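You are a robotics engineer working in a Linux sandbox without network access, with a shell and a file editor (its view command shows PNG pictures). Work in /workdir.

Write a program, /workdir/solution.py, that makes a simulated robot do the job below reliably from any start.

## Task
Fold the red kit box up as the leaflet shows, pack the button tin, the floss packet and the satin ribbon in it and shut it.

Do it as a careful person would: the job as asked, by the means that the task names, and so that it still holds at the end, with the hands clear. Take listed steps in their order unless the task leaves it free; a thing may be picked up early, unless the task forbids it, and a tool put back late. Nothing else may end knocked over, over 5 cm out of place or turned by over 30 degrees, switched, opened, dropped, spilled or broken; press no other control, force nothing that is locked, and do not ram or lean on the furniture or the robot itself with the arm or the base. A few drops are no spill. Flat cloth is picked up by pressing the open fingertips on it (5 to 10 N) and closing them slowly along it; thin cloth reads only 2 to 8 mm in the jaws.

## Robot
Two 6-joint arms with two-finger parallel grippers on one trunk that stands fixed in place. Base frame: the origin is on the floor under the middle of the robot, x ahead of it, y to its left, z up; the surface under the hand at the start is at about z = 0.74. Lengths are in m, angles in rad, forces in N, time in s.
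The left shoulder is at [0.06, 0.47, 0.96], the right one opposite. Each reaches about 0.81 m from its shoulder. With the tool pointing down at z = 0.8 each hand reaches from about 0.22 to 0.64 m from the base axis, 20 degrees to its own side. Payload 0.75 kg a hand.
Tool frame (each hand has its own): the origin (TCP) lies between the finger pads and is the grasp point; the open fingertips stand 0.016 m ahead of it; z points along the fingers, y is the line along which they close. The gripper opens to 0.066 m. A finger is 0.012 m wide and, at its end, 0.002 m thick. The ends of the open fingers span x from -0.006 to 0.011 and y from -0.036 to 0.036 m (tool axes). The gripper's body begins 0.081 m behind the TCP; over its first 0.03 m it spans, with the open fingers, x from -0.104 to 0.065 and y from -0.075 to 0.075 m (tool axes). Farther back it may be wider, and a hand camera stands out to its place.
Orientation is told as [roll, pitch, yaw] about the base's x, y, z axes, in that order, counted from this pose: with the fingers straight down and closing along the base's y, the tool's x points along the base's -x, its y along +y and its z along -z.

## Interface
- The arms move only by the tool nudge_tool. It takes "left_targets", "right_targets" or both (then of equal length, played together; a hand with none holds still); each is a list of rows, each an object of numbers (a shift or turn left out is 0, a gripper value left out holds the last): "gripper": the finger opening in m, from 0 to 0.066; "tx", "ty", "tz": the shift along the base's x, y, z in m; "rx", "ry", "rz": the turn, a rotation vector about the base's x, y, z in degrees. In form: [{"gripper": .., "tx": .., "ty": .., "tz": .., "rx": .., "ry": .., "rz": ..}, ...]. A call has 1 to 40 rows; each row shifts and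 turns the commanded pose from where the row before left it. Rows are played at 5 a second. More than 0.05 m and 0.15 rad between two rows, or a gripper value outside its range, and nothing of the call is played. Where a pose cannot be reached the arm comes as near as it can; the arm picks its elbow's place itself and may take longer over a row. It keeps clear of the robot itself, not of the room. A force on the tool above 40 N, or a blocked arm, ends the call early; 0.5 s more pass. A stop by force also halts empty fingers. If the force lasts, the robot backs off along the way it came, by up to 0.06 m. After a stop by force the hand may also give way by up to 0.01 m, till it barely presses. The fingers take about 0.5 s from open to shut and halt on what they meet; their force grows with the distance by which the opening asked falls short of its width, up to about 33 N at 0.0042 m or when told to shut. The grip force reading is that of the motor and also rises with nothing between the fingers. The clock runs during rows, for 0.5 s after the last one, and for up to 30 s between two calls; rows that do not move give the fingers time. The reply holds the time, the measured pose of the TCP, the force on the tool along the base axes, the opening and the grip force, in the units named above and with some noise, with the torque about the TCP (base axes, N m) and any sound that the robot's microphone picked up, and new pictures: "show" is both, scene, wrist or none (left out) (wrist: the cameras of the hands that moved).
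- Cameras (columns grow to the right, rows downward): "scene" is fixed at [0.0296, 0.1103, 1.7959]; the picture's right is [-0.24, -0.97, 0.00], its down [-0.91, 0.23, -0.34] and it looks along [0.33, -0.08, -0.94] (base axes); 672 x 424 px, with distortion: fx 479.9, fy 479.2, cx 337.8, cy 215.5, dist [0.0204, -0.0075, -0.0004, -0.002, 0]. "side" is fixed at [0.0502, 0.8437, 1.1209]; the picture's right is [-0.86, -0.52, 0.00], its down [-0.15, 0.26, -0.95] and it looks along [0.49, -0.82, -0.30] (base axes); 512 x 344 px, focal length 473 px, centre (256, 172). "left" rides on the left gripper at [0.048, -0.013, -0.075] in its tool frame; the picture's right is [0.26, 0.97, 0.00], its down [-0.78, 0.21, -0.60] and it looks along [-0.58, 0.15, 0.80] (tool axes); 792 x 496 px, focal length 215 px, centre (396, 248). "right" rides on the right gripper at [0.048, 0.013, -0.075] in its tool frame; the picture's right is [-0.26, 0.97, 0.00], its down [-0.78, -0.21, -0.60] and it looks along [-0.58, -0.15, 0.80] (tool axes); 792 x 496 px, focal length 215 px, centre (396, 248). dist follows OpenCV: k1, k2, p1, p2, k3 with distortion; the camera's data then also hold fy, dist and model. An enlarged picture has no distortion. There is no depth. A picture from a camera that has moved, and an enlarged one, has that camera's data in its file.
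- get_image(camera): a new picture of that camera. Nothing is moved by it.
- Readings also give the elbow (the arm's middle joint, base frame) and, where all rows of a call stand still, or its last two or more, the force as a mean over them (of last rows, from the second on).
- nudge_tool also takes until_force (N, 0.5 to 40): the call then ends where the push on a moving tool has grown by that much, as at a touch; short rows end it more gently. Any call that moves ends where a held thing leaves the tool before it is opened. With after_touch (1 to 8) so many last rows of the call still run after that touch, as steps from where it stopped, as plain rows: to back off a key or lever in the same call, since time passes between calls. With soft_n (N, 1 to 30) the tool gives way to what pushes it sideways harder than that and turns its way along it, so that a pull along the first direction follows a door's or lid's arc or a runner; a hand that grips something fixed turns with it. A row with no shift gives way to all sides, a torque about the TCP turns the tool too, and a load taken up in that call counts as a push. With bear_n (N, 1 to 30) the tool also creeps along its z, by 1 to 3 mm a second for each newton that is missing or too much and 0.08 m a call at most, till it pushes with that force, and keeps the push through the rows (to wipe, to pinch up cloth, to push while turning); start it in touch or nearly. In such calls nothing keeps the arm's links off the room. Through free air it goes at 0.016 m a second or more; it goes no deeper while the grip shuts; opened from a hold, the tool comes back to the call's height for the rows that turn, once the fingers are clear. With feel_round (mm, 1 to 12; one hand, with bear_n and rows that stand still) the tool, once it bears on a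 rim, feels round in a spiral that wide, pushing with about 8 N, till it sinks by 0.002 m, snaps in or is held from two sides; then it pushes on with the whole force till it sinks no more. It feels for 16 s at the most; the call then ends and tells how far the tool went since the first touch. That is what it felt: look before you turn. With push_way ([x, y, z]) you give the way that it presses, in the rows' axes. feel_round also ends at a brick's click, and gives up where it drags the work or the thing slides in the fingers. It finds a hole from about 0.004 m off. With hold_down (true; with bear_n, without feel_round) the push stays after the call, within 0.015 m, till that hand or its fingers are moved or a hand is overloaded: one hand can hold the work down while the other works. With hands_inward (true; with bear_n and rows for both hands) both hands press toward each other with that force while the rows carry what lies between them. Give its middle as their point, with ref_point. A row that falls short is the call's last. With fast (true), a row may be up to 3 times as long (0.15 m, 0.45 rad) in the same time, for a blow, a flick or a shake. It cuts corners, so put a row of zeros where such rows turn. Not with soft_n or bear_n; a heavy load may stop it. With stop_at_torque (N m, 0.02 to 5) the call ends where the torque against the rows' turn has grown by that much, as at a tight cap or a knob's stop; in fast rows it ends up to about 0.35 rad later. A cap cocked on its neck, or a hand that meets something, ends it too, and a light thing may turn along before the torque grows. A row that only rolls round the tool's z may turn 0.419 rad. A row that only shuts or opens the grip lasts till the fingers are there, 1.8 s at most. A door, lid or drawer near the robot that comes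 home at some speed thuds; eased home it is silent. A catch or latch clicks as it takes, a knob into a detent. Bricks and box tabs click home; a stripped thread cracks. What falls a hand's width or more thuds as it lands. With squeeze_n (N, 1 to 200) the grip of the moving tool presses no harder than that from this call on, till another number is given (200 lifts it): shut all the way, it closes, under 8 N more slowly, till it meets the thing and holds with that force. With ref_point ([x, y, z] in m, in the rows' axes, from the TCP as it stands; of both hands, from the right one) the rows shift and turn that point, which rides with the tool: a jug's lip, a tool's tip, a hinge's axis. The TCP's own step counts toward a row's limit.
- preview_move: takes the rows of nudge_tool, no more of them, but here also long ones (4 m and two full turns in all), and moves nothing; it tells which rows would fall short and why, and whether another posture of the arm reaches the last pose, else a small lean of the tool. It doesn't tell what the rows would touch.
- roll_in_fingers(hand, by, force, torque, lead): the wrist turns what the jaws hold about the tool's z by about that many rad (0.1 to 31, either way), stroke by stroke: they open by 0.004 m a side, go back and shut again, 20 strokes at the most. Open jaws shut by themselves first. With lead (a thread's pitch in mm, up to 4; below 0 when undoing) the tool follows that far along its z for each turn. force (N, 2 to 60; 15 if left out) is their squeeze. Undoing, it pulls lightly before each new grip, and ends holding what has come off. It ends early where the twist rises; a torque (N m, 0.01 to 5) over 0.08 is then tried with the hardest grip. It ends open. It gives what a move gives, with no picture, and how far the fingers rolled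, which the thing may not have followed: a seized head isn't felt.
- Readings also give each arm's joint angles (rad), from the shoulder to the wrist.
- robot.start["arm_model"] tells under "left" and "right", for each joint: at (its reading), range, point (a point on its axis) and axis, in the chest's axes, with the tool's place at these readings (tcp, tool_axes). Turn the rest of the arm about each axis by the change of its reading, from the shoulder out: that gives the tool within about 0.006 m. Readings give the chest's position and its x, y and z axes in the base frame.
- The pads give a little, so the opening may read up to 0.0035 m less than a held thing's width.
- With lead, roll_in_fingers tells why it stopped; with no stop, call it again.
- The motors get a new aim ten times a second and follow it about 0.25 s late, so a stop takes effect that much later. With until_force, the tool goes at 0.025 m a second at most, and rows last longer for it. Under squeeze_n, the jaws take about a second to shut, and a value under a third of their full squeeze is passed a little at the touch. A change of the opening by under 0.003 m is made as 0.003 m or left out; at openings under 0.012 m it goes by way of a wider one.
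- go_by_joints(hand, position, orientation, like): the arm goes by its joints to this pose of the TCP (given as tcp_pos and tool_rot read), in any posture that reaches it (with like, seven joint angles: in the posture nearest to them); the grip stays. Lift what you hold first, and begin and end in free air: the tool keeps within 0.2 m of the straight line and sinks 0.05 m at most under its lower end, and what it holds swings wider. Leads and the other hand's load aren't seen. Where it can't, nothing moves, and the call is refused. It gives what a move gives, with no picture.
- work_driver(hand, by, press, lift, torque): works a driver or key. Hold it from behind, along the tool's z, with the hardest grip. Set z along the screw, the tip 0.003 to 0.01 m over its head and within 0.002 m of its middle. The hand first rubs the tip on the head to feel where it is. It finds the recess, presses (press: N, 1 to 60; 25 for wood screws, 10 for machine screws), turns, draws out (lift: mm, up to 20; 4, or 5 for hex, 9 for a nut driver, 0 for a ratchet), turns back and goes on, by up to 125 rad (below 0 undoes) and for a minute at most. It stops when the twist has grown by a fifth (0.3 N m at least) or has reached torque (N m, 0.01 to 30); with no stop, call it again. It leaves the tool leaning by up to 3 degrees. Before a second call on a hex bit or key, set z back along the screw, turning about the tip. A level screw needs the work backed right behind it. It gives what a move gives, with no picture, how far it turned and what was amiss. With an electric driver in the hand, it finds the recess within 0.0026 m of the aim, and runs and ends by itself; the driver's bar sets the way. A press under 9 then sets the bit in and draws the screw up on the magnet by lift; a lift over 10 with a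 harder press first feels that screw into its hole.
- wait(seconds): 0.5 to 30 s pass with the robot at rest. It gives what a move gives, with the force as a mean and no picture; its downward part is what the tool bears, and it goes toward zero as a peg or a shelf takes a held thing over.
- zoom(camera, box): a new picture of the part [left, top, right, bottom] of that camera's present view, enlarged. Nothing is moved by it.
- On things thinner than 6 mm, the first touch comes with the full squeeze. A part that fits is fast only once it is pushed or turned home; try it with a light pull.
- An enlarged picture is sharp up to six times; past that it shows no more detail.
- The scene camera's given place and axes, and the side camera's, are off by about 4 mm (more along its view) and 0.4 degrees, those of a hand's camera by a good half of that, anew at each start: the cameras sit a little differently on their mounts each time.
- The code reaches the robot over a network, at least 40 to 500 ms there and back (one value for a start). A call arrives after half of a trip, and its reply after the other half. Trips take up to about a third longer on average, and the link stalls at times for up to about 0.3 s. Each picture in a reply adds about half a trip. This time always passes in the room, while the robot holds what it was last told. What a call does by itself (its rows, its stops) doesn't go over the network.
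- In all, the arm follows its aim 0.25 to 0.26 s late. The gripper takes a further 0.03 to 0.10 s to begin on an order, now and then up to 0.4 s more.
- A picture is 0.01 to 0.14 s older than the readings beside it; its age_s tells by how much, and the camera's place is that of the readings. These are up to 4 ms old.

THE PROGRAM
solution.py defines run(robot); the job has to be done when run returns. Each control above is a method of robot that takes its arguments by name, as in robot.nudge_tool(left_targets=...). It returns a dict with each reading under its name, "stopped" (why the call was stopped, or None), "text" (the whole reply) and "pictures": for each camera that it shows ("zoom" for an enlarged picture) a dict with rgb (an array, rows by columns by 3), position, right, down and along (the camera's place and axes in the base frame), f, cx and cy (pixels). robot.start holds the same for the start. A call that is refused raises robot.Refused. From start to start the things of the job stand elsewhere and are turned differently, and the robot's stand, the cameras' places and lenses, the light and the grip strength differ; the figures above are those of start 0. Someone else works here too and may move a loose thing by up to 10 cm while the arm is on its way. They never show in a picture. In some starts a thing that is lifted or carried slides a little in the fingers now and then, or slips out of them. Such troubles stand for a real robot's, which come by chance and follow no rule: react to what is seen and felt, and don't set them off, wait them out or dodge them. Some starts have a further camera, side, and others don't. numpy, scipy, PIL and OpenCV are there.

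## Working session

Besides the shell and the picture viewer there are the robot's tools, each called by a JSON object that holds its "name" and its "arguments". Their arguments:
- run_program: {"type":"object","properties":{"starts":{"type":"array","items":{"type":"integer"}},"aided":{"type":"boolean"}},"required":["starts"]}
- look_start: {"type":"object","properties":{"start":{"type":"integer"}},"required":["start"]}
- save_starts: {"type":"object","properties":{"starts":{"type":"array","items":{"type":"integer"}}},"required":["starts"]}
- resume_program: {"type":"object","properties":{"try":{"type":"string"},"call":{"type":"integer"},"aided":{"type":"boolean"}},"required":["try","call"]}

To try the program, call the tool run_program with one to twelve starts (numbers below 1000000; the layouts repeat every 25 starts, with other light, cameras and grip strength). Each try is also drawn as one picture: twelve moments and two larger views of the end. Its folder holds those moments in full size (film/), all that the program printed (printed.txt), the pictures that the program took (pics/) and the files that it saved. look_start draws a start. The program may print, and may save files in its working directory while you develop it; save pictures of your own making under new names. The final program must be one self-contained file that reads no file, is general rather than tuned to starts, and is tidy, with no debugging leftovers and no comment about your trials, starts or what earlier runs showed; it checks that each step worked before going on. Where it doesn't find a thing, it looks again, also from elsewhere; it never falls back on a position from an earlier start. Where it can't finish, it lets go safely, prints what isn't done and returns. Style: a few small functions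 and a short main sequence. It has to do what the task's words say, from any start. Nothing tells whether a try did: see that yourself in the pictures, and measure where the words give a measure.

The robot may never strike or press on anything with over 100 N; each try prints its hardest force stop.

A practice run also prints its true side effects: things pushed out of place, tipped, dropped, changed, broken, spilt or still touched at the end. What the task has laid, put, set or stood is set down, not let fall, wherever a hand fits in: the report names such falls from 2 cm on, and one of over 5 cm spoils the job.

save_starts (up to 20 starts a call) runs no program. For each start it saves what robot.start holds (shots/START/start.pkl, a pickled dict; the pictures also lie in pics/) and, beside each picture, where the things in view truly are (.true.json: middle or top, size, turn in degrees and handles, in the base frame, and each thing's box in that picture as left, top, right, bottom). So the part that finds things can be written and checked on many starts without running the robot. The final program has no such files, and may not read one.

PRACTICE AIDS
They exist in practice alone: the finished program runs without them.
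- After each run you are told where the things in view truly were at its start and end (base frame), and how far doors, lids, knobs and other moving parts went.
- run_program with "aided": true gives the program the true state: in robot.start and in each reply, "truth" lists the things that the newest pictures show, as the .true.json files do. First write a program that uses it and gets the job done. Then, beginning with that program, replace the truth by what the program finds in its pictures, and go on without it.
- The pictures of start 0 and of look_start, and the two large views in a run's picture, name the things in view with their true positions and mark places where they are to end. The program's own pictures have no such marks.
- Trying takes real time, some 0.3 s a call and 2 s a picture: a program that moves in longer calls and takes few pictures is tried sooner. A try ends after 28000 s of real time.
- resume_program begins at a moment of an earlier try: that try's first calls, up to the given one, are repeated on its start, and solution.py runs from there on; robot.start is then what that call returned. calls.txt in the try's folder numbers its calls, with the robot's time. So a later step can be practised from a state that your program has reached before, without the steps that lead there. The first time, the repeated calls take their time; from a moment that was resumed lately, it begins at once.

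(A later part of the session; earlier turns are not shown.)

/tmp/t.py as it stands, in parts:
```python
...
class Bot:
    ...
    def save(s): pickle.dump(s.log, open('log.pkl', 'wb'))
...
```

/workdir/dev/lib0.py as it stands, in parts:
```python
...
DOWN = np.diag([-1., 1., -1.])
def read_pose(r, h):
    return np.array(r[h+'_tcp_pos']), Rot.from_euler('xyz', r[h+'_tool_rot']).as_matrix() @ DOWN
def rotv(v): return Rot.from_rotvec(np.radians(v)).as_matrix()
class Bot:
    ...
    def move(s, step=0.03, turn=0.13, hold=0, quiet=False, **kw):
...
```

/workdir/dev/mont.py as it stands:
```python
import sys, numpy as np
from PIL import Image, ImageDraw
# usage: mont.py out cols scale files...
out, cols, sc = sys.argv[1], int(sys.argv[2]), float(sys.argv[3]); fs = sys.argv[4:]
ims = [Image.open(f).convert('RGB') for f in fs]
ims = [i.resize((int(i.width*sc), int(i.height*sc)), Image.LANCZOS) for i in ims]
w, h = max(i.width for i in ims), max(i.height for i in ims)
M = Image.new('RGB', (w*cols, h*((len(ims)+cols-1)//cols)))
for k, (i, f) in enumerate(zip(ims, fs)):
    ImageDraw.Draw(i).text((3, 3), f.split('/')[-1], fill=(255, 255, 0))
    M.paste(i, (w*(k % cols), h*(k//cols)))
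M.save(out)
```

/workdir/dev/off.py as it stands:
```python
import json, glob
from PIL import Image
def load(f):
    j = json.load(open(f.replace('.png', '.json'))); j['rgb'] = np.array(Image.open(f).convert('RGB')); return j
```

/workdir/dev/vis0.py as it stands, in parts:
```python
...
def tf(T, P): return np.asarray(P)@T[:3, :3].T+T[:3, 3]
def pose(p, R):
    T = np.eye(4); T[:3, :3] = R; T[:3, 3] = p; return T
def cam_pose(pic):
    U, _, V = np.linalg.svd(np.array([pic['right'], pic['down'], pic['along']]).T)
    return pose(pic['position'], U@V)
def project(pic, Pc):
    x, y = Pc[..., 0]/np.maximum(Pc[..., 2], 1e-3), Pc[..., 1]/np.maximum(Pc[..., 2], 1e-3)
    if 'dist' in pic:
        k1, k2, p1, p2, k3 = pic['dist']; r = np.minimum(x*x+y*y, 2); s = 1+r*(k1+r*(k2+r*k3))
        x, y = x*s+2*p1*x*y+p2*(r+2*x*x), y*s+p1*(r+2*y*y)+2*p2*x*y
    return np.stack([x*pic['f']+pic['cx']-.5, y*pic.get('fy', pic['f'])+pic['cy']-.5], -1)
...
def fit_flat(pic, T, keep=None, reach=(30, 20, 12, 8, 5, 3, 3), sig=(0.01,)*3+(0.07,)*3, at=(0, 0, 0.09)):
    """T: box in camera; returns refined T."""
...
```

View /tmp/a.png

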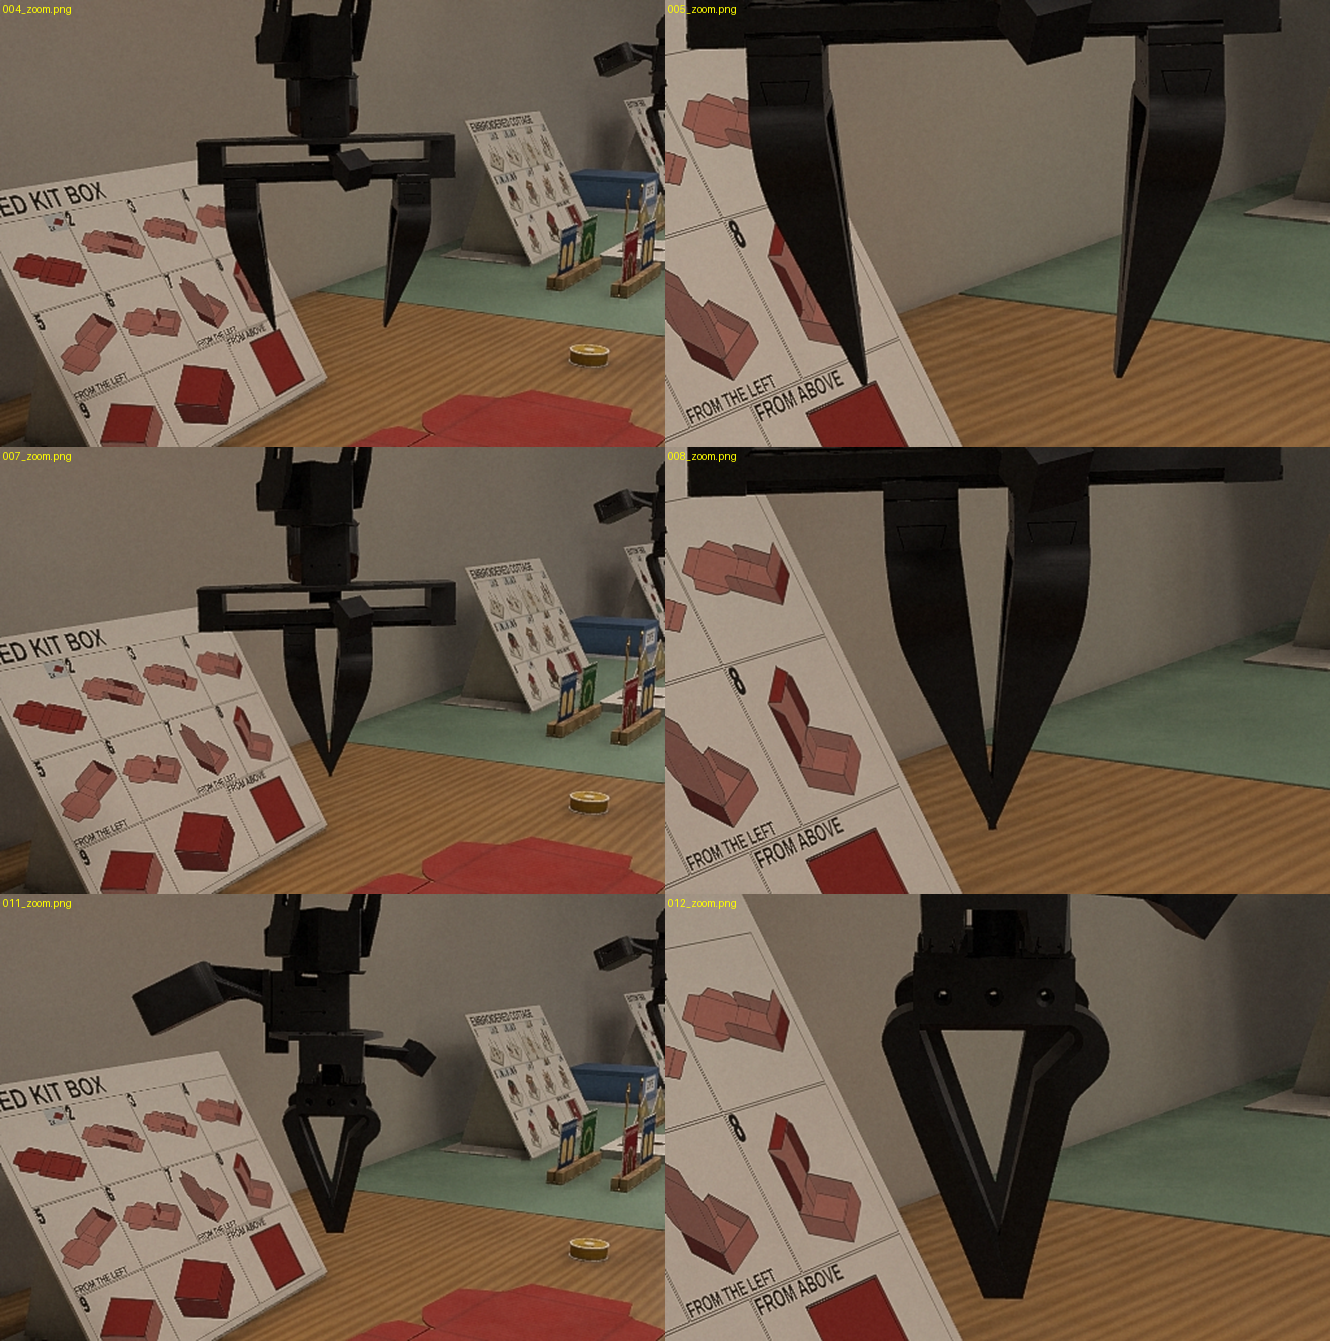

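View /tmp/b.png

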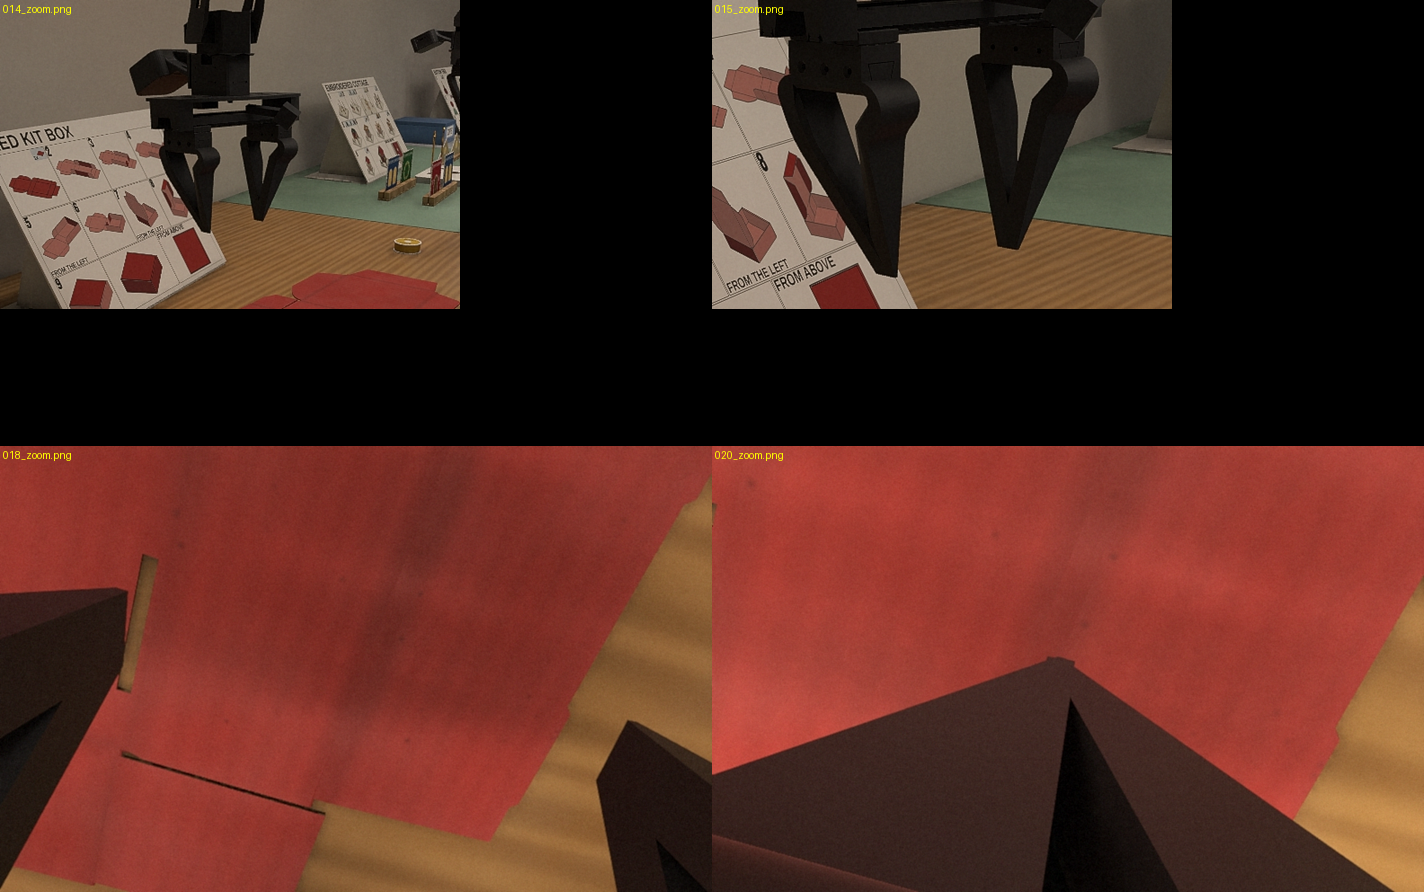

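```bash
cd /workdir; cat >> dev/off.py <<'EOF'
def ray(pic, uv):
    K = np.array([[pic['f'],0,pic['cx']-.5],[0,pic.get('fy',pic['f']),pic['cy']-.5],[0,0,1]])
    x = cv2.undistortPoints(np.array(uv,float).reshape(-1,1,2), K, np.array(pic.get('dist',[0]*5),float)).reshape(-1,2)
    return np.c_[x,np.ones(len(x))]@cam_pose(pic)[:3,:3].T
def onplane(pic, uv, z):
    d = ray(pic, uv); p = np.array(pic['position']); return p+d*((z-p[2])/d[:,2])[:,None]
def topview(pic, z=0.742, S=1000, x=(0.05,0.95), y=(-0.75,0.75)):
    X,Y=np.meshgrid(np.arange(x[1],x[0],-1/S),np.arange(y[1],y[0],-1/S),indexing='ij')
    uv=project(pic,tf(np.linalg.inv(cam_pose(pic)),np.stack([X,Y,0*X+z],-1)))
    return cv2.remap(pic['rgb'],uv[...,0].astype('f'),uv[...,1].astype('f'),cv2.INTER_LINEAR)
EOF
cat dev/lib0.py dev/vis0.py dev/off.py > /tmp/t.py; cat >> /tmp/t.py <<'EOF'
p=load('runs/003_start0/pics/033_scene.png')
for z in (0.8,0.833): print(onplane(p,[(71,376),(653,231)],z))
ims=[]
for s in range(12):
    p=pickle.load(open(f'shots/{s}/start.pkl','rb'))['pictures']['scene']
    im=topview(p,S=320)
    for x in (0.2,0.3,0.4,0.6): cv2.line(im,(0,int((0.95-x)*320)),(480,int((0.95-x)*320)),(0,255,255),1)
    cv2.line(im,(240,0),(240,300),(0,255,255),1)
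    for y in (0.47,-0.47): cv2.circle(im,(int((0.75-y)*320),int(0.89*320)),int(0.6*320),(255,255,255),1)
    cv2.putText(im,str(s),(5,20),0,0.7,(255,255,0),2); ims.append(im)
Image.fromarray(np.vstack([np.hstack(ims[3*i:3*i+3]) for i in range(4)])).save('/tmp/a.png')
EOF
python3 /tmp/t.py
```

```text
[[ 0.1792  0.6079  0.8   ]
 [ 0.1766 -0.6332  0.8   ]]
[[ 0.1742  0.5914  0.833 ]
 [ 0.1717 -0.6086  0.833 ]]
```

View /tmp/a.png

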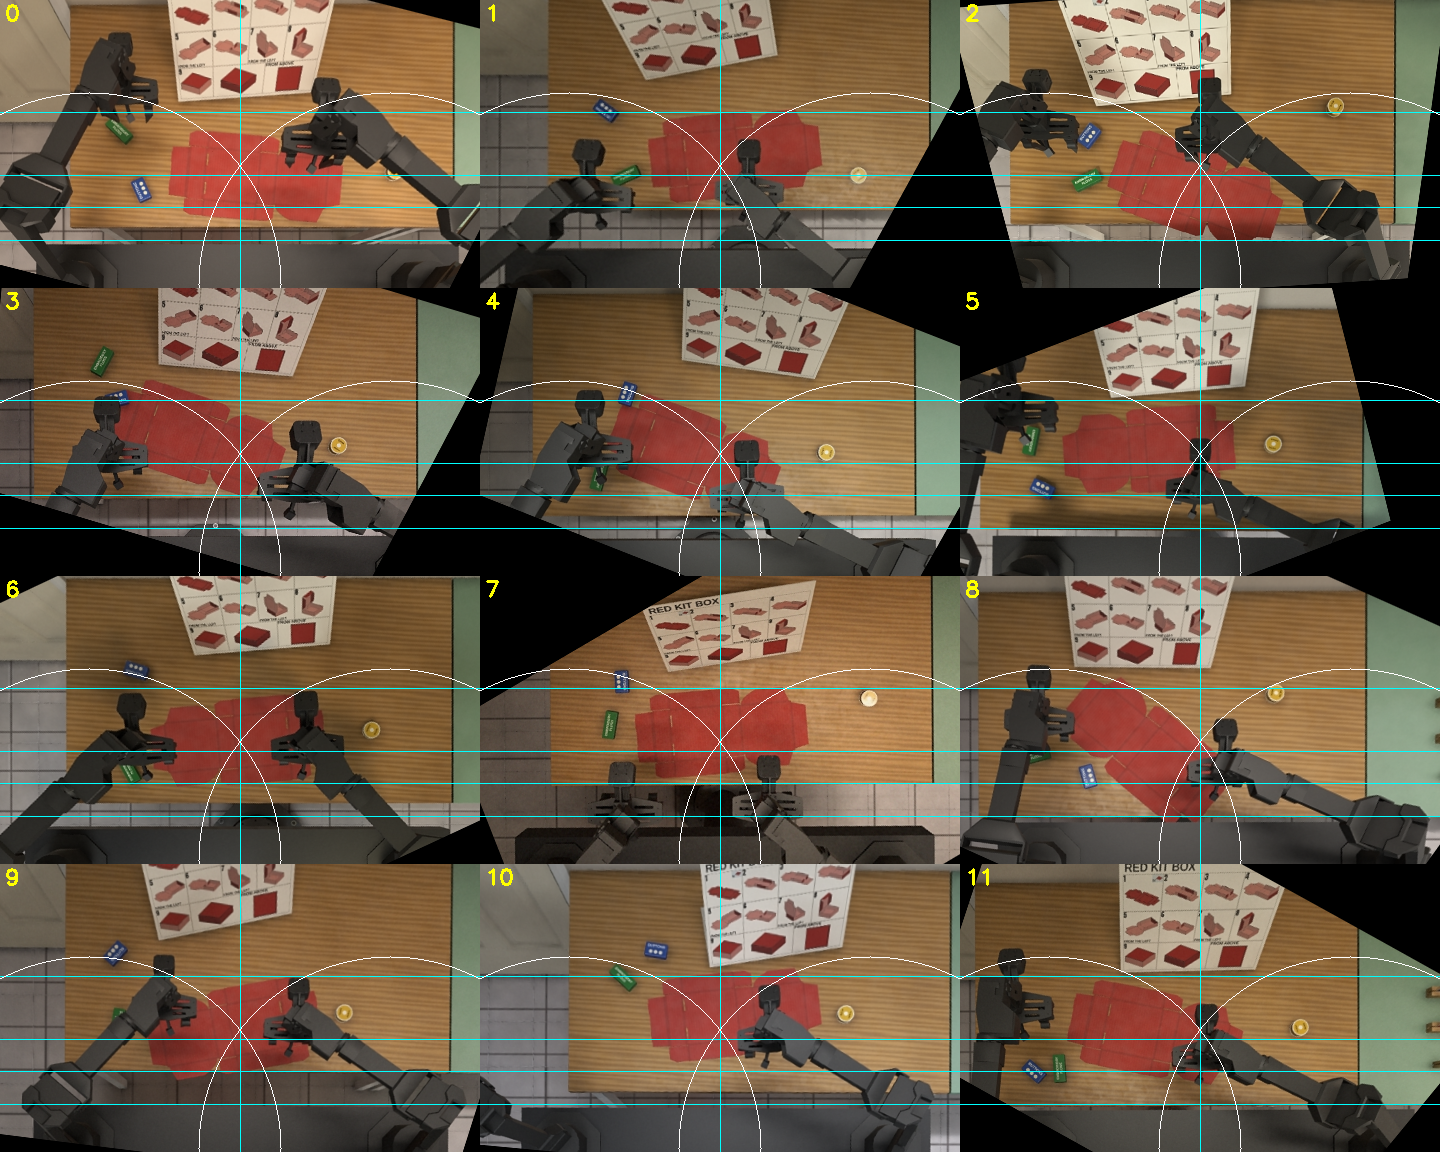

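```bash
cd /workdir; cat > dev/lib1.py <<'EOF'
def unit(v): v = np.array(v, float); return v/np.linalg.norm(v)
def axes(z, y):
    z = unit(z); y = unit(np.array(y)-np.dot(y, z)*z); return np.array([np.cross(y, z), y, z]).T
SHORT = {'right side':'side+','left side':'side-','right front ear':'fear+','left front ear':'fear-','right back ear':'bear+','left back ear':'bear-','front wall':'front','wall top':'top','inner wall':'inner','back wall':'back','lid':'lid','right lid wing':'wing+','left lid wing':'wing-','lid flap':'flap'}
class Dev(Bot):
    def __init__(s, robot):
        super().__init__(robot); s.ang = {}; s.B = None; s.note(robot.start); s.Bh = {h: s.B for h in ('left','right')}
    def note(s, r, say=False):
        out = []
        for t in r.get('truth', []):
            if t['name'] == 'red kit box':
                s.B = pose(t['centre'], rotv([0,0,t['yaw']])); out.append(f"box {t['centre']} {t['yaw']} tilt {t['tilt']}")
            elif t['name'][12:] in SHORT:
                n = SHORT[t['name'][12:]]; s.ang[n] = t['now']; out.append(f"{n}={t['now']:.0f}")
        if say: print('   TRUTH', ' '.join(out))
    def call(s, name, **kw):
        r = super().call(name, **kw)
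        if r.get('pictures'): s.note(r, True)
        return r
    def see(s, h, keep=None):
        pic = Bot.call(s, 'get_image', camera=h)['pictures'][h]; C = cam_pose(pic)
        T, a, n, e = fit_flat(pic, np.linalg.inv(C)@s.Bh[h], keep)
        s.Bh[h] = C@T; print('   see', h, a, n, round(e, 2), s.Bh[h][:3, 3])
    def at(s, h, P, R, off=(0, 0, 16), g=None):
        """tool point off (mm) at box point P (mm), with axes R in the box frame"""
        B = s.Bh[h]; return tf(B, (np.array(P, float)-R@off)/1e3), B[:3, :3]@R, g
    def where(s, h, off=(0, 0, 16)):
        p, R = read_pose(s.last, h); return np.round(tf(np.linalg.inv(s.Bh[h]), p+R@off/1e3)*1e3, 1)
    def settle(s, h, w, n=2):
        for i in range(n):
            p, R = read_pose(s.last, h); pc, Rc = s.cmd[h]
            s.move(**{h: [(pc+(w[0]-p)*.8, Rc, None)]}, quiet=True)
EOF
cat > dev/e3.py <<'EOF'
def run(robot):
    b = Dev(robot)
    Rr = axes([-0.25,-0.25,-1],[0,-1,0])
    b.move(right=[b.at('right',(0,55,60),Rr,g=0.0)], left=[b.at('left',(120,-150,150),axes([0,0,-1],[0,-1,0]))])
    b.see('right')
    b.move(right=[b.at('right',(0,55,10),Rr)]); b.move(right=[b.at('right',(0,55,-9),Rr)], step=0.008); print(b.where('right'))
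    t=np.radians(20)
    Rl = axes([-np.sin(t),0,-np.cos(t)],[-1,0,0]); off=(2,-33,16)
    b.move(left=[b.at('left',(145,-60,50),Rl,off)]); b.see('left')
    w=b.at('left',(143,-60,12),Rl,off); b.move(left=[w]); b.see('left'); print(b.where('left',off))
    b.move(left=[b.at('left',(143,-60,-7),Rl,off)],step=0.006,show='wrist'); print(b.where('left',off))
    for x,z in ((133,-7),(125,-5),(120,-3),(120,4),(118,12),(110,25),(95,35)):
        b.move(left=[b.at('left',(x,-60,z),Rl,off)],step=0.004,show='wrist'); print(b.where('left',off))
    b.call('get_image',camera='side')
    b.save()
EOF
cat dev/lib0.py dev/vis0.py dev/lib1.py dev/e3.py > solution.py
```

```text
(no output)
```

{"name": "run_program", "arguments": {"starts": [0], "aided": true}}

```text
start 0: the program ran to its end; ended at 21 s after 17 calls; force stops 0; side effects: kit box is still touched; picture: runs/005_start0/film.png
truly, at the start (base frame, m): red kit box middle [0.405, 0.036, 0.741], turned 175.0 degrees; button tin middle [0.358, 0.318, 0.749], turned 24.0 degrees; red kit box inside top [0.405, 0.035, 0.742], turned 175.0 degrees; floss packet middle [0.544, 0.387, 0.749], turned -134.0 degrees; satin ribbon middle [0.414, -0.467, 0.749], turned -1.0 degrees; red kit box inner wall middle [0.42, 0.202, 0.741], turned to -0.0 degrees (shut 90.0, open 0.0); red kit box wall top middle [0.417, 0.174, 0.741], turned to -0.0 degrees (shut 90.0, open 0.0); red kit box front wall middle [0.415, 0.146, 0.741], turned to -0.0 degrees (shut 90.0, open 0.0); red kit box left front ear middle [0.521, 0.138, 0.741], turned to -0.0 degrees (shut 90.0, open 0.0); red kit box right back ear middle [0.289, -0.064, 0.741], turned to 0.0 degrees (shut 90.0, open 0.0); red kit box back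 wall middle [0.396, -0.074, 0.741], turned to -0.0 degrees (shut 90.0, open 0.0); red kit box right lid wing middle [0.288, -0.176, 0.741], turned to 0.0 degrees (shut 90.0, open 0.0); red kit box lid middle [0.386, -0.181, 0.741], turned to 0.0 degrees (shut 90.0, open 0.0); red kit box right front ear middle [0.309, 0.156, 0.741], turned to -0.0 degrees (shut 90.0, open 0.0); red kit box right side middle [0.299, 0.045, 0.741], turned to -0.0 degrees (shut 90.0, open 0.0); red kit box left lid wing middle [0.484, -0.193, 0.741], turned to 0.0 degrees (shut 90.0, open 0.0)
truly, at the end (base frame, m): red kit box middle [0.408, 0.038, 0.741], turned 174.0 degrees; button tin middle [0.358, 0.318, 0.749], turned 24.0 degrees; red kit box inside top [0.408, 0.036, 0.742], turned 174.0 degrees; floss packet middle [0.544, 0.387, 0.749], turned -134.0 degrees; satin ribbon middle [0.414, -0.467, 0.749], turned -1.0 degrees; red kit box back wall middle [0.397, -0.072, 0.741], turned to 0.0 degrees (shut 90.0, open 0.0); red kit box right front ear middle [0.313, 0.159, 0.741], turned to 0.0 degrees (shut 90.0, open 0.0); red kit box right side middle [0.302, 0.048, 0.741], turned to 0.0 degrees (shut 90.0, open 0.0); red kit box front wall middle [0.419, 0.148, 0.741], turned to 0.0 degrees (shut 90.0, open 0.0); red kit box right back ear middle [0.291, -0.061, 0.741], turned to 0.0 degrees (shut 90.0, open 0.0); red kit box left back ear middle [0.503, -0.083, 0.741], turned to 0.0 degrees (shut 90.0, open 0.0); red kit box wall top middle [0.422, 0.176, 0.741], turned to 0.0 degrees (shut 90.0, open 0.0); red kit box left side middle [0.515, 0.027, 0.741], turned to 0.0 degrees (shut 90.0, open 0.0); red kit box inner wall middle [0.425, 0.204, 0.741], turned to 0.0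 degrees (shut 90.0, open 0.0); red kit box lid middle [0.386, -0.179, 0.741], turned to -0.0 degrees (shut 90.0, open 0.0); red kit box right lid wing middle [0.288, -0.173, 0.741], turned to 0.0 degrees (shut 90.0, open 0.0)
truly, parts that move: red kit box inner wall turns from 90 (shut) to 0 (open) degrees: -0 at the start, -0 to -0 on the way, 0 at the end; red kit box wall top turns from 90 (shut) to 0 (open) degrees: -0 at the start, -0 to -0 on the way, 0 at the end; red kit box front wall turns from 90 (shut) to 0 (open) degrees: -0 at the start, -0 to -0 on the way, 0 at the end; red kit box left front ear turns from 90 (shut) to 0 (open) degrees: -0 at the start, -0 to -0 on the way, -0 at the end; red kit box right back ear turns from 90 (shut) to 0 (open) degrees: 0 at the start, 0 to 0 on the way, 0 at the end; red kit box back wall turns from 90 (shut) to 0 (open) degrees: -0 at the start, -0 to -0 on the way, 0 at the end; red kit box right lid wing turns from 90 (shut) to 0 (open) degrees: 0 at the start, 0 to 0 on the way, 0 at the end; red kit box lid turns from 90 (shut) to 0 (open) degrees: 0 at the start, 0 to 0 on the way, -0 at the end
48] err_mm=[1.7 1.2 6.7] err_deg=[-0.4  1.2 -0.1] F=[0.6, -1.6, 2.2] w=0.066 gf=0.1
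   see left 373 375 0.09 [0.3984 0.0297 0.7414]
[141.2 -60.5  19.4]
   TRUTH box [0.407, 0.037, 0.741] 175.0 tilt 0 back=0 fear+=0 side+=0 bear+=0 bear-=0 front=0 side-=0 top=0 lid=-0 inner=0 wing+=0
#9 t=11.4 left p=[0.2899 0.1014 0.7659] err_mm=[2.1 1.2 7. ] err_deg=[-0.4  1.1 -0.3] F=[0.0, 0.9, 5.2] w=0.066 gf=0.0
[141.4 -61.2   0.5]
   TRUTH box [0.407, 0.037, 0.741] 175.0 tilt 0 back=0 fear+=0 side+=0 bear+=0 bear-=0 front=0 side-=0 top=0 lid=-0 inner=0 wing+=0
#10 t=12.9 left p=[0.2905 0.1008 0.7659] err_mm=[-7.2  1.6  6.9] err_deg=[ 0.1  1.2 -1.1] F=[-7.7, 6.2, 14.1] w=0.066 gf=0.3
[140.8 -61.2   0.5]
   TRUTH box [0.407, 0.038, 0.741] 175.0 tilt 0 back=0 fear+=0 side+=0 bear+=0 bear-=0 front=0 side-=0 top=0 lid=-0 inner=0 wing+=0
#11 t=14.2 left p=[0.2933 0.0987 0.766 ] err_mm=[-12.3   0.4   4.9] err_deg=[ 0.1  1.1 -1.7] F=[-10.1, 9.6, 12.3] w=0.066 gf=0.3
[137.7 -59.7   0.5]
   TRUTH box [0.408, 0.038, 0.741] 174.0 tilt 0 back=-0 fear+=0 side+=0 bear+=0 front=-0 bear-=0 side-=0 top=0 lid=-0 inner=0 wing+=0
#12 t=15.3 left p=[0.3025 0.0988 0.7661] err_mm=[-8.1  1.   3. ] err_deg=[-0.2  1.3 -0.9] F=[-6.2, 5.2, 4.6] w=0.066 gf=0.0
[128.7 -60.3   0.6]
   TRUTH box [0.408, 0.038, 0.741] 174.0 tilt 0 back=0 fear+=0 side+=0 bear+=0 front=0 bear-=0 side-=0 top=0 lid=-0 inner=0 wing+=0
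#13 t=16.5 left p=[0.3032 0.1006 0.766 ] err_mm=[-7.4  2.7 -4.1] err_deg=[ 0.3  1.4 -0.9] F=[-2.4, -0.3, -2.6] w=0.066 gf=0.0
[128.3 -62.4   0.7]
   TRUTH box [0.408, 0.038, 0.741] 174.0 tilt 0 back=0 fear+=0 side+=0 bear+=0 front=0 bear-=0 top=0 side-=0 inner=0 lid=-0 wing+=0
#14 t=17.8 left p=[0.3072 0.105  0.771 ] err_mm=[-5.3  7.1 -7.1] err_deg=[ 0.9  1.6 -0.6] F=[-0.9, 0.5, -5.8] w=0.066 gf=0.0
[124.8 -67.2   5.8]
   TRUTH box [0.408, 0.038, 0.741] 174.0 tilt 0 back=0 fear+=0 side+=0 bear+=0 front=0 bear-=0 top=0 side-=0 inner=0 lid=-0 wing+=0
#15 t=19.3 left p=[0.315  0.1028 0.7838] err_mm=[-5.4  5.6 -7.4] err_deg=[ 0.9  1.6 -0.6] F=[-1.0, 0.2, -4.2] w=0.066 gf=0.1
[116.8 -65.7  18.6]
   TRUTH box [0.408, 0.038, 0.741] 174.0 tilt 0 back=0 fear+=0 side+=0 front=0 bear+=0 bear-=0 top=0 side-=0 inner=0 lid=-0 wing+=0
#16 t=21.0 left p=[0.3293 0.1005 0.7934] err_mm=[-5.9  4.7 -7.9] err_deg=[ 0.8  1.7 -0.6] F=[-0.6, 0.4, -3.4] w=0.066 gf=0.1
[102.3 -64.8  28.1]
   TRUTH box [0.408, 0.038, 0.741] 174.0 tilt 0 back=0 fear+=0 side+=0 front=0 bear+=0 bear-=0 top=0 side-=0 inner=0 lid=-0 wing+=0
```

```bash
cd /workdir; d=$(ls -d runs/* | tail -1); cut -c1-200 $d/printed.txt; python3 dev/mont.py /tmp/a.png 3 0.58 $(ls $d/pics/*.png | tail -9)
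```

```text
#1 t=2.4 left p=[0.2992 0.1981 0.906 ] err_mm=[ 0.7  2.2 -1. ] err_deg=[ 0.6 -0.1  0. ] F=[4.6, -5.8, -0.5] w=0.066 gf=0.2
#1 t=2.4 right p=[ 0.3944 -0.027   0.8197] err_mm=[-1.7 -4.8  3.6] err_deg=[ 0.2 -0.3 -0. ] F=[-0.7, -2.5, 1.9] w=0.0 gf=25.8
   see right 149 150 0.08 [0.3989 0.0366 0.7411]
#3 t=3.9 right p=[ 0.3914 -0.025   0.7727] err_mm=[-1.1 -3.7  5.1] err_deg=[ 0.5 -0.4 -0.2] F=[0.8, 1.1, 2.3] w=0.0 gf=26.3
#4 t=5.2 right p=[ 0.3919 -0.024   0.7583] err_mm=[-1.3 -2.2  9.7] err_deg=[ 0.9 -0.7  0.2] F=[-3.8, -5.1, 10.4] w=0.0 gf=25.7
[ 0.7 57.2  0.8]
#5 t=8.4 left p=[0.2936 0.1062 0.8227] err_mm=[2.6 2.  5.4] err_deg=[-0.9  0.9  0.5] F=[0.4, -0.7, 2.2] w=0.066 gf=0.1
   see left 397 399 0.1 [0.399  0.0289 0.7417]
#7 t=9.8 left p=[0.29   0.1011 0.7848] err_mm=[1.7 1.2 6.7] err_deg=[-0.4  1.2 -0.1] F=[0.6, -1.6, 2.2] w=0.066 gf=0.1
   see left 373 375 0.09 [0.3984 0.0297 0.7414]
[141.2 -60.5  19.4]
   TRUTH box [0.407, 0.037, 0.741] 175.0 tilt 0 back=0 fear+=0 side+=0 bear+=0 bear-=0 front=0 side-=0 top=0 lid=-0 inner=0 wing+=0
#9 t=11.4 left p=[0.2899 0.1014 0.7659] err_mm=[2.1 1.2 7. ] err_deg=[-0.4  1.1 -0.3] F=[0.0, 0.9, 5.2] w=0.066 gf=0.0
[141.4 -61.2   0.5]
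   TRUTH box [0.407, 0.037, 0.741] 175.0 tilt 0 back=0 fear+=0 side+=0 bear+=0 bear-=0 front=0 side-=0 top=0 lid=-0 inner=0 wing+=0
#10 t=12.9 left p=[0.2905 0.1008 0.7659] err_mm=[-7.2  1.6  6.9] err_deg=[ 0.1  1.2 -1.1] F=[-7.7, 6.2, 14.1] w=0.066 gf=0.3
[140.8 -61.2   0.5]
   TRUTH box [0.407, 0.038, 0.741] 175.0 tilt 0 back=0 fear+=0 side+=0 bear+=0 bear-=0 front=0 side-=0 top=0 lid=-0 inner=0 wing+=0
#11 t=14.2 left p=[0.2933 0.0987 0.766 ] err_mm=[-12.3   0.4   4.9] err_deg=[ 0.1  1.1 -1.7] F=[-10.1, 9.6, 12.3] w=0.066 gf=0.3
[137.7 -59.7   0.5]
   TRUTH box [0.408, 0.038, 0.741] 174.0 tilt 0 back=-0 fear+=0 side+=0 bear+=0 front=-0 bear-=0 side-=0 top=0 lid=-0 inner=0 wing+=0
#12 t=15.3 left p=[0.3025 0.0988 0.7661] err_mm=[-8.1  1.   3. ] err_deg=[-0.2  1.3 -0.9] F=[-6.2, 5.2, 4.6] w=0.066 gf=0.0
[128.7 -60.3   0.6]
   TRUTH box [0.408, 0.038, 0.741] 174.0 tilt 0 back=0 fear+=0 side+=0 bear+=0 front=0 bear-=0 side-=0 top=0 lid=-0 inner=0 wing+=0
#13 t=16.5 left p=[0.3032 0.1006 0.766 ] err_mm=[-7.4  2.7 -4.1] err_deg=[ 0.3  1.4 -0.9] F=[-2.4, -0.3, -2.6] w=0.066 gf=0.0
[128.3 -62.4   0.7]
   TRUTH box [0.408, 0.038, 0.741] 174.0 tilt 0 back=0 fear+=0 side+=0 bear+=0 front=0 bear-=0 top=0 side-=0 inner=0 lid=-0 wing+=0
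#14 t=17.8 left p=[0.3072 0.105  0.771 ] err_mm=[-5.3  7.1 -7.1] err_deg=[ 0.9  1.6 -0.6] F=[-0.9, 0.5, -5.8] w=0.066 gf=0.0
[124.8 -67.2   5.8]
   TRUTH box [0.408, 0.038, 0.741] 174.0 tilt 0 back=0 fear+=0 side+=0 bear+=0 front=0 bear-=0 top=0 side-=0 inner=0 lid=-0 wing+=0
#15 t=19.3 left p=[0.315  0.1028 0.7838] err_mm=[-5.4  5.6 -7.4] err_deg=[ 0.9  1.6 -0.6] F=[-1.0, 0.2, -4.2] w=0.066 gf=0.1
[116.8 -65.7  18.6]
   TRUTH box [0.408, 0.038, 0.741] 174.0 tilt 0 back=0 fear+=0 side+=0 front=0 bear+=0 bear-=0 top=0 side-=0 inner=0 lid=-0 wing+=0
#16 t=21.0 left p=[0.3293 0.1005 0.7934] err_mm=[-5.9  4.7 -7.9] err_deg=[ 0.8  1.7 -0.6] F=[-0.6, 0.4, -3.4] w=0.066 gf=0.1
[102.3 -64.8  28.1]
   TRUTH box [0.408, 0.038, 0.741] 174.0 tilt 0 back=0 fear+=0 side+=0 front=0 bear+=0 bear-=0 top=0 side-=0 inner=0 lid=-0 wing+=0
```

View /tmp/a.png

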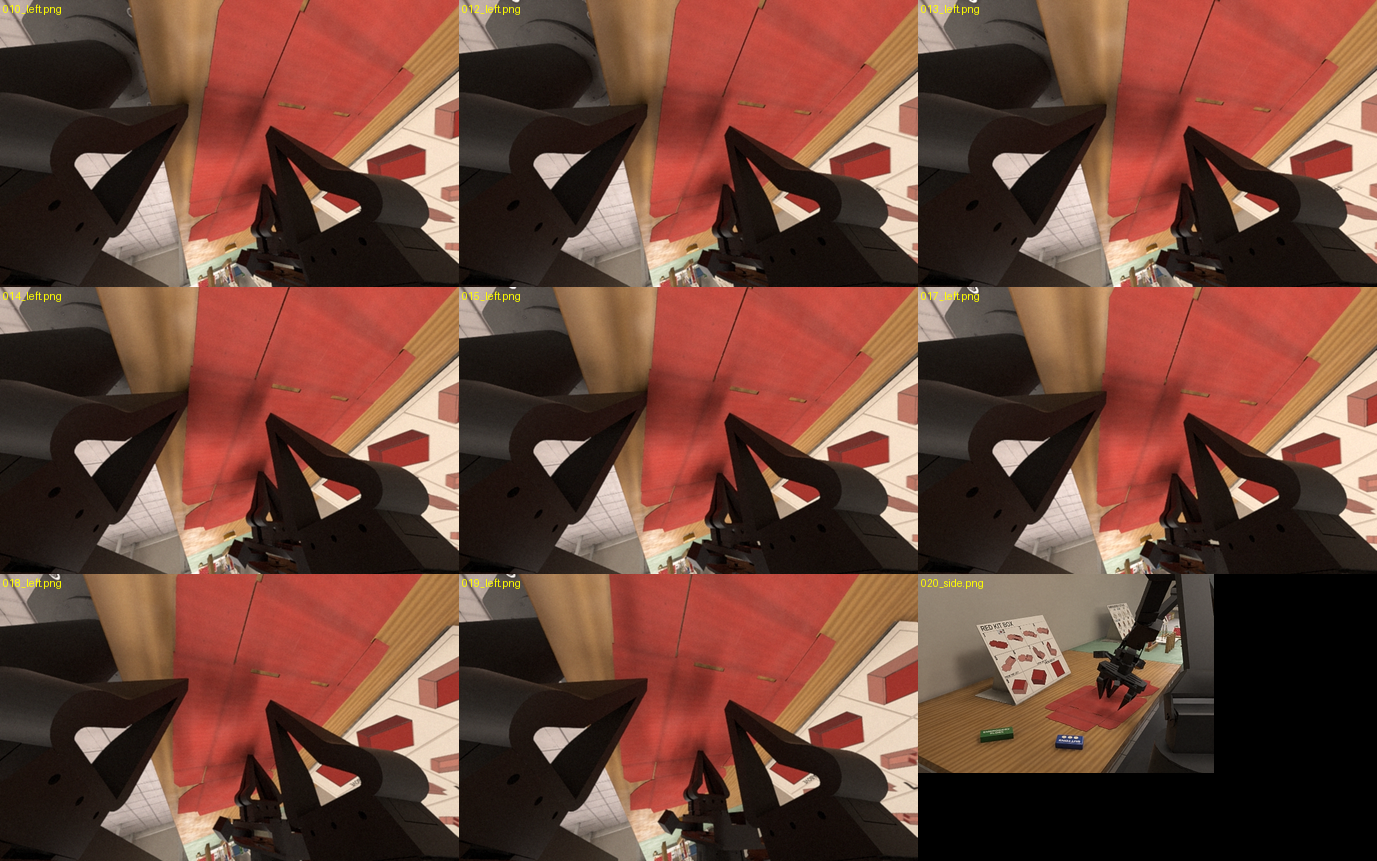

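```bash
cd /workdir; cat > dev/e4.py <<'EOF'
def run(robot):
    b = Dev(robot)
    def R(t): t=np.radians(t); return axes([np.sin(t),0,-np.cos(t)],[-1,0,0])   # top leans to the box middle
    b.move(right=[((0.35,-0.45,1.0), DOWN, None)], left=[b.at('left',(105,-40,100),R(0))],quiet=True)
    b.see('left')
    w=b.at('left',(105,-40,25),R(-1)); b.move(left=[w],quiet=True); b.see('left')
    w=b.at('left',(105,-40,10),R(-1)); b.move(left=[w],quiet=True); b.settle('left',w); b.see('left'); print(b.where('left'))
    p,Rc=b.cmd['left']; b.move(left=[(p-[0,0,0.022],Rc,None)],step=0.006,show='wrist'); print(b.where('left',(2,33,16)),b.where('left',(2,-33,16)))
    p,Rc=b.cmd['left']
    b.move(left=[(p,Rc,0.061),(p,Rc,0.057)],hold=1,show='wrist')
    piv=p+Rc@np.array([0,0.0285,0.016]); ax=b.Bh['left'][:3,1]
    for a in (5,10,20,30):
        Q=rotv(-a*ax); b.move(left=[(piv+Q@(p-piv),Q@Rc,None)],turn=0.03,show='wrist')
    b.call('get_image',camera='side')
    p,Rc=b.cmd['left']; b.move(left=[(p,Rc,0.066)],hold=2,show='wrist')
    b.save(); print('\n'*1500)
EOF
cat dev/lib0.py dev/vis0.py dev/lib1.py dev/e4.py > solution.py
cat > dev/show.sh <<'EOF'
#!/bin/bash
# show.sh N [cols scale]: print log of last run and montage of its last N pictures
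cd /workdir; d=$(ls -d runs/* | tail -1); echo $d; grep -v '^ *$' $d/printed.txt | cut -c1-${W:-190} | tail -${L:-70}; python3 dev/mont.py /tmp/a.png ${2:-3} ${3:-0.58} $(ls $d/pics/*.png | tail -$1)
EOF
chmod +x dev/show.sh
```

```text
(no output)
```

{"name": "run_program", "arguments": {"starts": [0], "aided": true}}

```text
start 0: the program ran to its end; ended at 20 s after 16 calls; force stops 0; side effects: kit box is still touched; picture: runs/006_start0/film.png
truly, at the start (base frame, m): red kit box middle [0.405, 0.036, 0.741], turned 175.0 degrees; button tin middle [0.358, 0.318, 0.749], turned 24.0 degrees; red kit box inside top [0.405, 0.035, 0.742], turned 175.0 degrees; floss packet middle [0.544, 0.387, 0.749], turned -134.0 degrees; satin ribbon middle [0.414, -0.467, 0.749], turned -1.0 degrees; red kit box inner wall middle [0.42, 0.202, 0.741], turned to -0.0 degrees (shut 90.0, open 0.0); red kit box wall top middle [0.417, 0.174, 0.741], turned to -0.0 degrees (shut 90.0, open 0.0); red kit box front wall middle [0.415, 0.146, 0.741], turned to -0.0 degrees (shut 90.0, open 0.0); red kit box left front ear middle [0.521, 0.138, 0.741], turned to -0.0 degrees (shut 90.0, open 0.0); red kit box right back ear middle [0.289, -0.064, 0.741], turned to 0.0 degrees (shut 90.0, open 0.0); red kit box back wall middle [0.396, -0.074, 0.741], turned to -0.0 degrees (shut 90.0, open 0.0); red kit box right lid wing middle [0.288, -0.176, 0.741], turned to 0.0 degrees (shut 90.0, open 0.0); red kit box lid middle [0.386, -0.181, 0.741], turned to 0.0 degrees (shut 90.0, open 0.0); red kit box right front ear middle [0.309, 0.156, 0.741], turned to -0.0 degrees (shut 90.0, open 0.0); red kit box right side middle [0.299, 0.045, 0.741],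 turned to -0.0 degrees (shut 90.0, open 0.0); red kit box left lid wing middle [0.484, -0.193, 0.741], turned to 0.0 degrees (shut 90.0, open 0.0)
truly, at the end (base frame, m): red kit box middle [0.408, 0.032, 0.741], turned 175.0 degrees; button tin middle [0.358, 0.318, 0.749], turned 24.0 degrees; red kit box inside top [0.408, 0.031, 0.742], turned 175.0 degrees; floss packet middle [0.544, 0.387, 0.749], turned -134.0 degrees; satin ribbon middle [0.414, -0.467, 0.749], turned -1.0 degrees; red kit box right side middle [0.302, 0.041, 0.741], turned to 0.0 degrees (shut 90.0, open 0.0); red kit box right front ear middle [0.312, 0.152, 0.741], turned to 0.0 degrees (shut 90.0, open 0.0); red kit box front wall middle [0.418, 0.142, 0.741], turned to 0.0 degrees (shut 90.0, open 0.0); red kit box wall top middle [0.42, 0.171, 0.741], turned to -0.0 degrees (shut 90.0, open 0.0); red kit box right back ear middle [0.293, -0.068, 0.741], turned to 0.0 degrees (shut 90.0, open 0.0); red kit box inner wall middle [0.423, 0.199, 0.741], turned to -0.0 degrees (shut 90.0, open 0.0); red kit box back wall middle [0.399, -0.078, 0.741], turned to 0.0 degrees (shut 90.0, open 0.0); red kit box left side middle [0.515, 0.023, 0.741], turned to 0.0 degrees (shut 90.0, open 0.0); red kit box left front ear middle [0.524, 0.134, 0.741], turned to 0.0 degrees (shut 90.0, open 0.0); red kit box left back ear middle [0.505, -0.086, 0.741], turned to 0.0 degrees (shut 90.0, open 0.0); red kit box right lid wing middle [0.292, -0.18, 0.741], turned to 0.0 degrees (shut 90.0, open 0.0)
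truly, parts that move: red kit box inner wall turns from 90 (shut) to 0 (open) degrees: -0 at the start, -0 to -0 on the way, -0 at the end; red kit box wall top turns from 90 (shut) to 0 (open) degrees: -0 at the start, -0 to -0 on the way, -0 at the end; red kit box front wall turns from 90 (shut) to 0 (open) degrees: -0 at the start, -0 to -0 on the way, 0 at the end; red kit box left front ear turns from 90 (shut) to 0 (open) degrees: -0 at the start, -0 to -0 on the way, 0 at the end; red kit box right back ear turns from 90 (shut) to 0 (open) degrees: 0 at the start, 0 to 0 on the way, 0 at the end; red kit box back wall turns from 90 (shut) to 0 (open) degrees: -0 at the start, -0 to -0 on the way, 0 at the end; red kit box right lid wing turns from 90 (shut) to 0 (open) degrees: 0 at the start, 0 to 0 on the way, 0 at the end; red kit box lid turns from 90 (shut) to 0 (open) degrees: 0 at the start, 0 to 0 on the way, 0 at the end
r_mm=[ 7.1 -0.2 17.6] err_deg=[-1.4 -0.4  0.6] F=[-3.2, 7.7, 19.8] w=0.0567 gf=0.1
   TRUTH box [0.407, 0.033, 0.741] 175.0 tilt 0 side+=0 fear+=0 front=0 top=-0 bear+=0 inner=-0 back=0 side-=0 fear-=0 bear-=0 wing+=0
#13 t=15.1 left p=[0.3137 0.0779 0.7647] err_mm=[ 7.5  0.2 16.9] err_deg=[-1.3 -0.3  1.1] F=[-2.2, 6.5, 17.1] w=0.0564 gf=0.0
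   TRUTH box [0.407, 0.033, 0.741] 175.0 tilt 0 side+=0 fear+=0 front=0 top=-0 bear+=0 inner=-0 back=0 side-=0 fear-=0 bear-=0 wing+=0
#14 t=17.1 left p=[0.3182 0.0779 0.7677] err_mm=[ 7.5  0.6 16.4] err_deg=[-1.5 -0.2  1.3] F=[-0.6, 4.6, 16.1] w=0.0564 gf=0.0
   TRUTH box [0.407, 0.033, 0.741] 175.0 tilt 0 side+=0 fear+=0 front=0 top=-0 bear+=0 inner=-0 back=0 side-=0 fear-=0 bear-=0 wing+=0
   TRUTH box [0.408, 0.032, 0.741] 175.0 tilt 0 side+=0 fear+=0 front=0 top=-0 bear+=0 inner=-0 back=0 side-=0 fear-=0 bear-=0 wing+=0
#16 t=20.0 left p=[0.3165 0.0775 0.7703] err_mm=[ 5.8  0.2 19. ] err_deg=[-1.6  0.6  1.3] F=[0.5, -0.4, 4.5] w=0.065 gf=0.0
```

```bash
/workdir/dev/show.sh 9
```

```text
runs/006_start0
   see left 454 455 0.07 [0.4019 0.0267 0.7435]
   see left 362 362 0.07 [0.4011 0.0288 0.743 ]
   see left 352 357 0.09 [0.4009 0.0295 0.7431]
[105.3 -40.7   9.7]
   TRUTH box [0.407, 0.033, 0.741] 175.0 tilt 0 side+=0 fear+=0 front=0 top=-0 bear+=0 inner=-0 back=-0 side-=0 fear-=0 bear-=0 wing+=0
#9 t=9.3 left p=[0.3019 0.0789 0.7569] err_mm=[ 2.5  0.7 18.1] err_deg=[-1.2  0.6  0.3] F=[-5.3, 8.7, 24.0] w=0.0653 gf=0.1
[ 70.  -40.6   1.2] [136.  -40.2   0.6]
   TRUTH box [0.407, 0.033, 0.741] 175.0 tilt 0 side+=0 fear+=0 front=0 top=-0 bear+=0 inner=-0 back=0 side-=0 fear-=0 bear-=0 wing+=0
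#10 t=10.6 left p=[0.3052 0.0782 0.7567] err_mm=[ 5.8  0.  17.9] err_deg=[-1.3  0.2  0.2] F=[-5.7, 9.7, 22.0] w=0.058 gf=3.0
   TRUTH box [0.407, 0.033, 0.741] 175.0 tilt 0 side+=5 fear+=0 front=0 top=-0 bear+=0 inner=-0 back=0 side-=0 fear-=0 bear-=0 wing+=0
#11 t=11.9 left p=[0.3068 0.0781 0.7591] err_mm=[ 6.   0.  17.9] err_deg=[-1.4 -0.2  0.5] F=[-5.0, 9.7, 21.0] w=0.058 gf=2.8
   TRUTH box [0.407, 0.033, 0.741] 175.0 tilt 0 side+=0 fear+=0 front=0 top=-0 bear+=0 inner=-0 back=0 side-=0 fear-=0 bear-=0 wing+=0
#12 t=13.2 left p=[0.3095 0.0778 0.7612] err_mm=[ 7.1 -0.2 17.6] err_deg=[-1.4 -0.4  0.6] F=[-3.2, 7.7, 19.8] w=0.0567 gf=0.1
   TRUTH box [0.407, 0.033, 0.741] 175.0 tilt 0 side+=0 fear+=0 front=0 top=-0 bear+=0 inner=-0 back=0 side-=0 fear-=0 bear-=0 wing+=0
#13 t=15.1 left p=[0.3137 0.0779 0.7647] err_mm=[ 7.5  0.2 16.9] err_deg=[-1.3 -0.3  1.1] F=[-2.2, 6.5, 17.1] w=0.0564 gf=0.0
   TRUTH box [0.407, 0.033, 0.741] 175.0 tilt 0 side+=0 fear+=0 front=0 top=-0 bear+=0 inner=-0 back=0 side-=0 fear-=0 bear-=0 wing+=0
#14 t=17.1 left p=[0.3182 0.0779 0.7677] err_mm=[ 7.5  0.6 16.4] err_deg=[-1.5 -0.2  1.3] F=[-0.6, 4.6, 16.1] w=0.0564 gf=0.0
   TRUTH box [0.407, 0.033, 0.741] 175.0 tilt 0 side+=0 fear+=0 front=0 top=-0 bear+=0 inner=-0 back=0 side-=0 fear-=0 bear-=0 wing+=0
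   TRUTH box [0.408, 0.032, 0.741] 175.0 tilt 0 side+=0 fear+=0 front=0 top=-0 bear+=0 inner=-0 back=0 side-=0 fear-=0 bear-=0 wing+=0
#16 t=20.0 left p=[0.3165 0.0775 0.7703] err_mm=[ 5.8  0.2 19. ] err_deg=[-1.6  0.6  1.3] F=[0.5, -0.4, 4.5] w=0.065 gf=0.0
```

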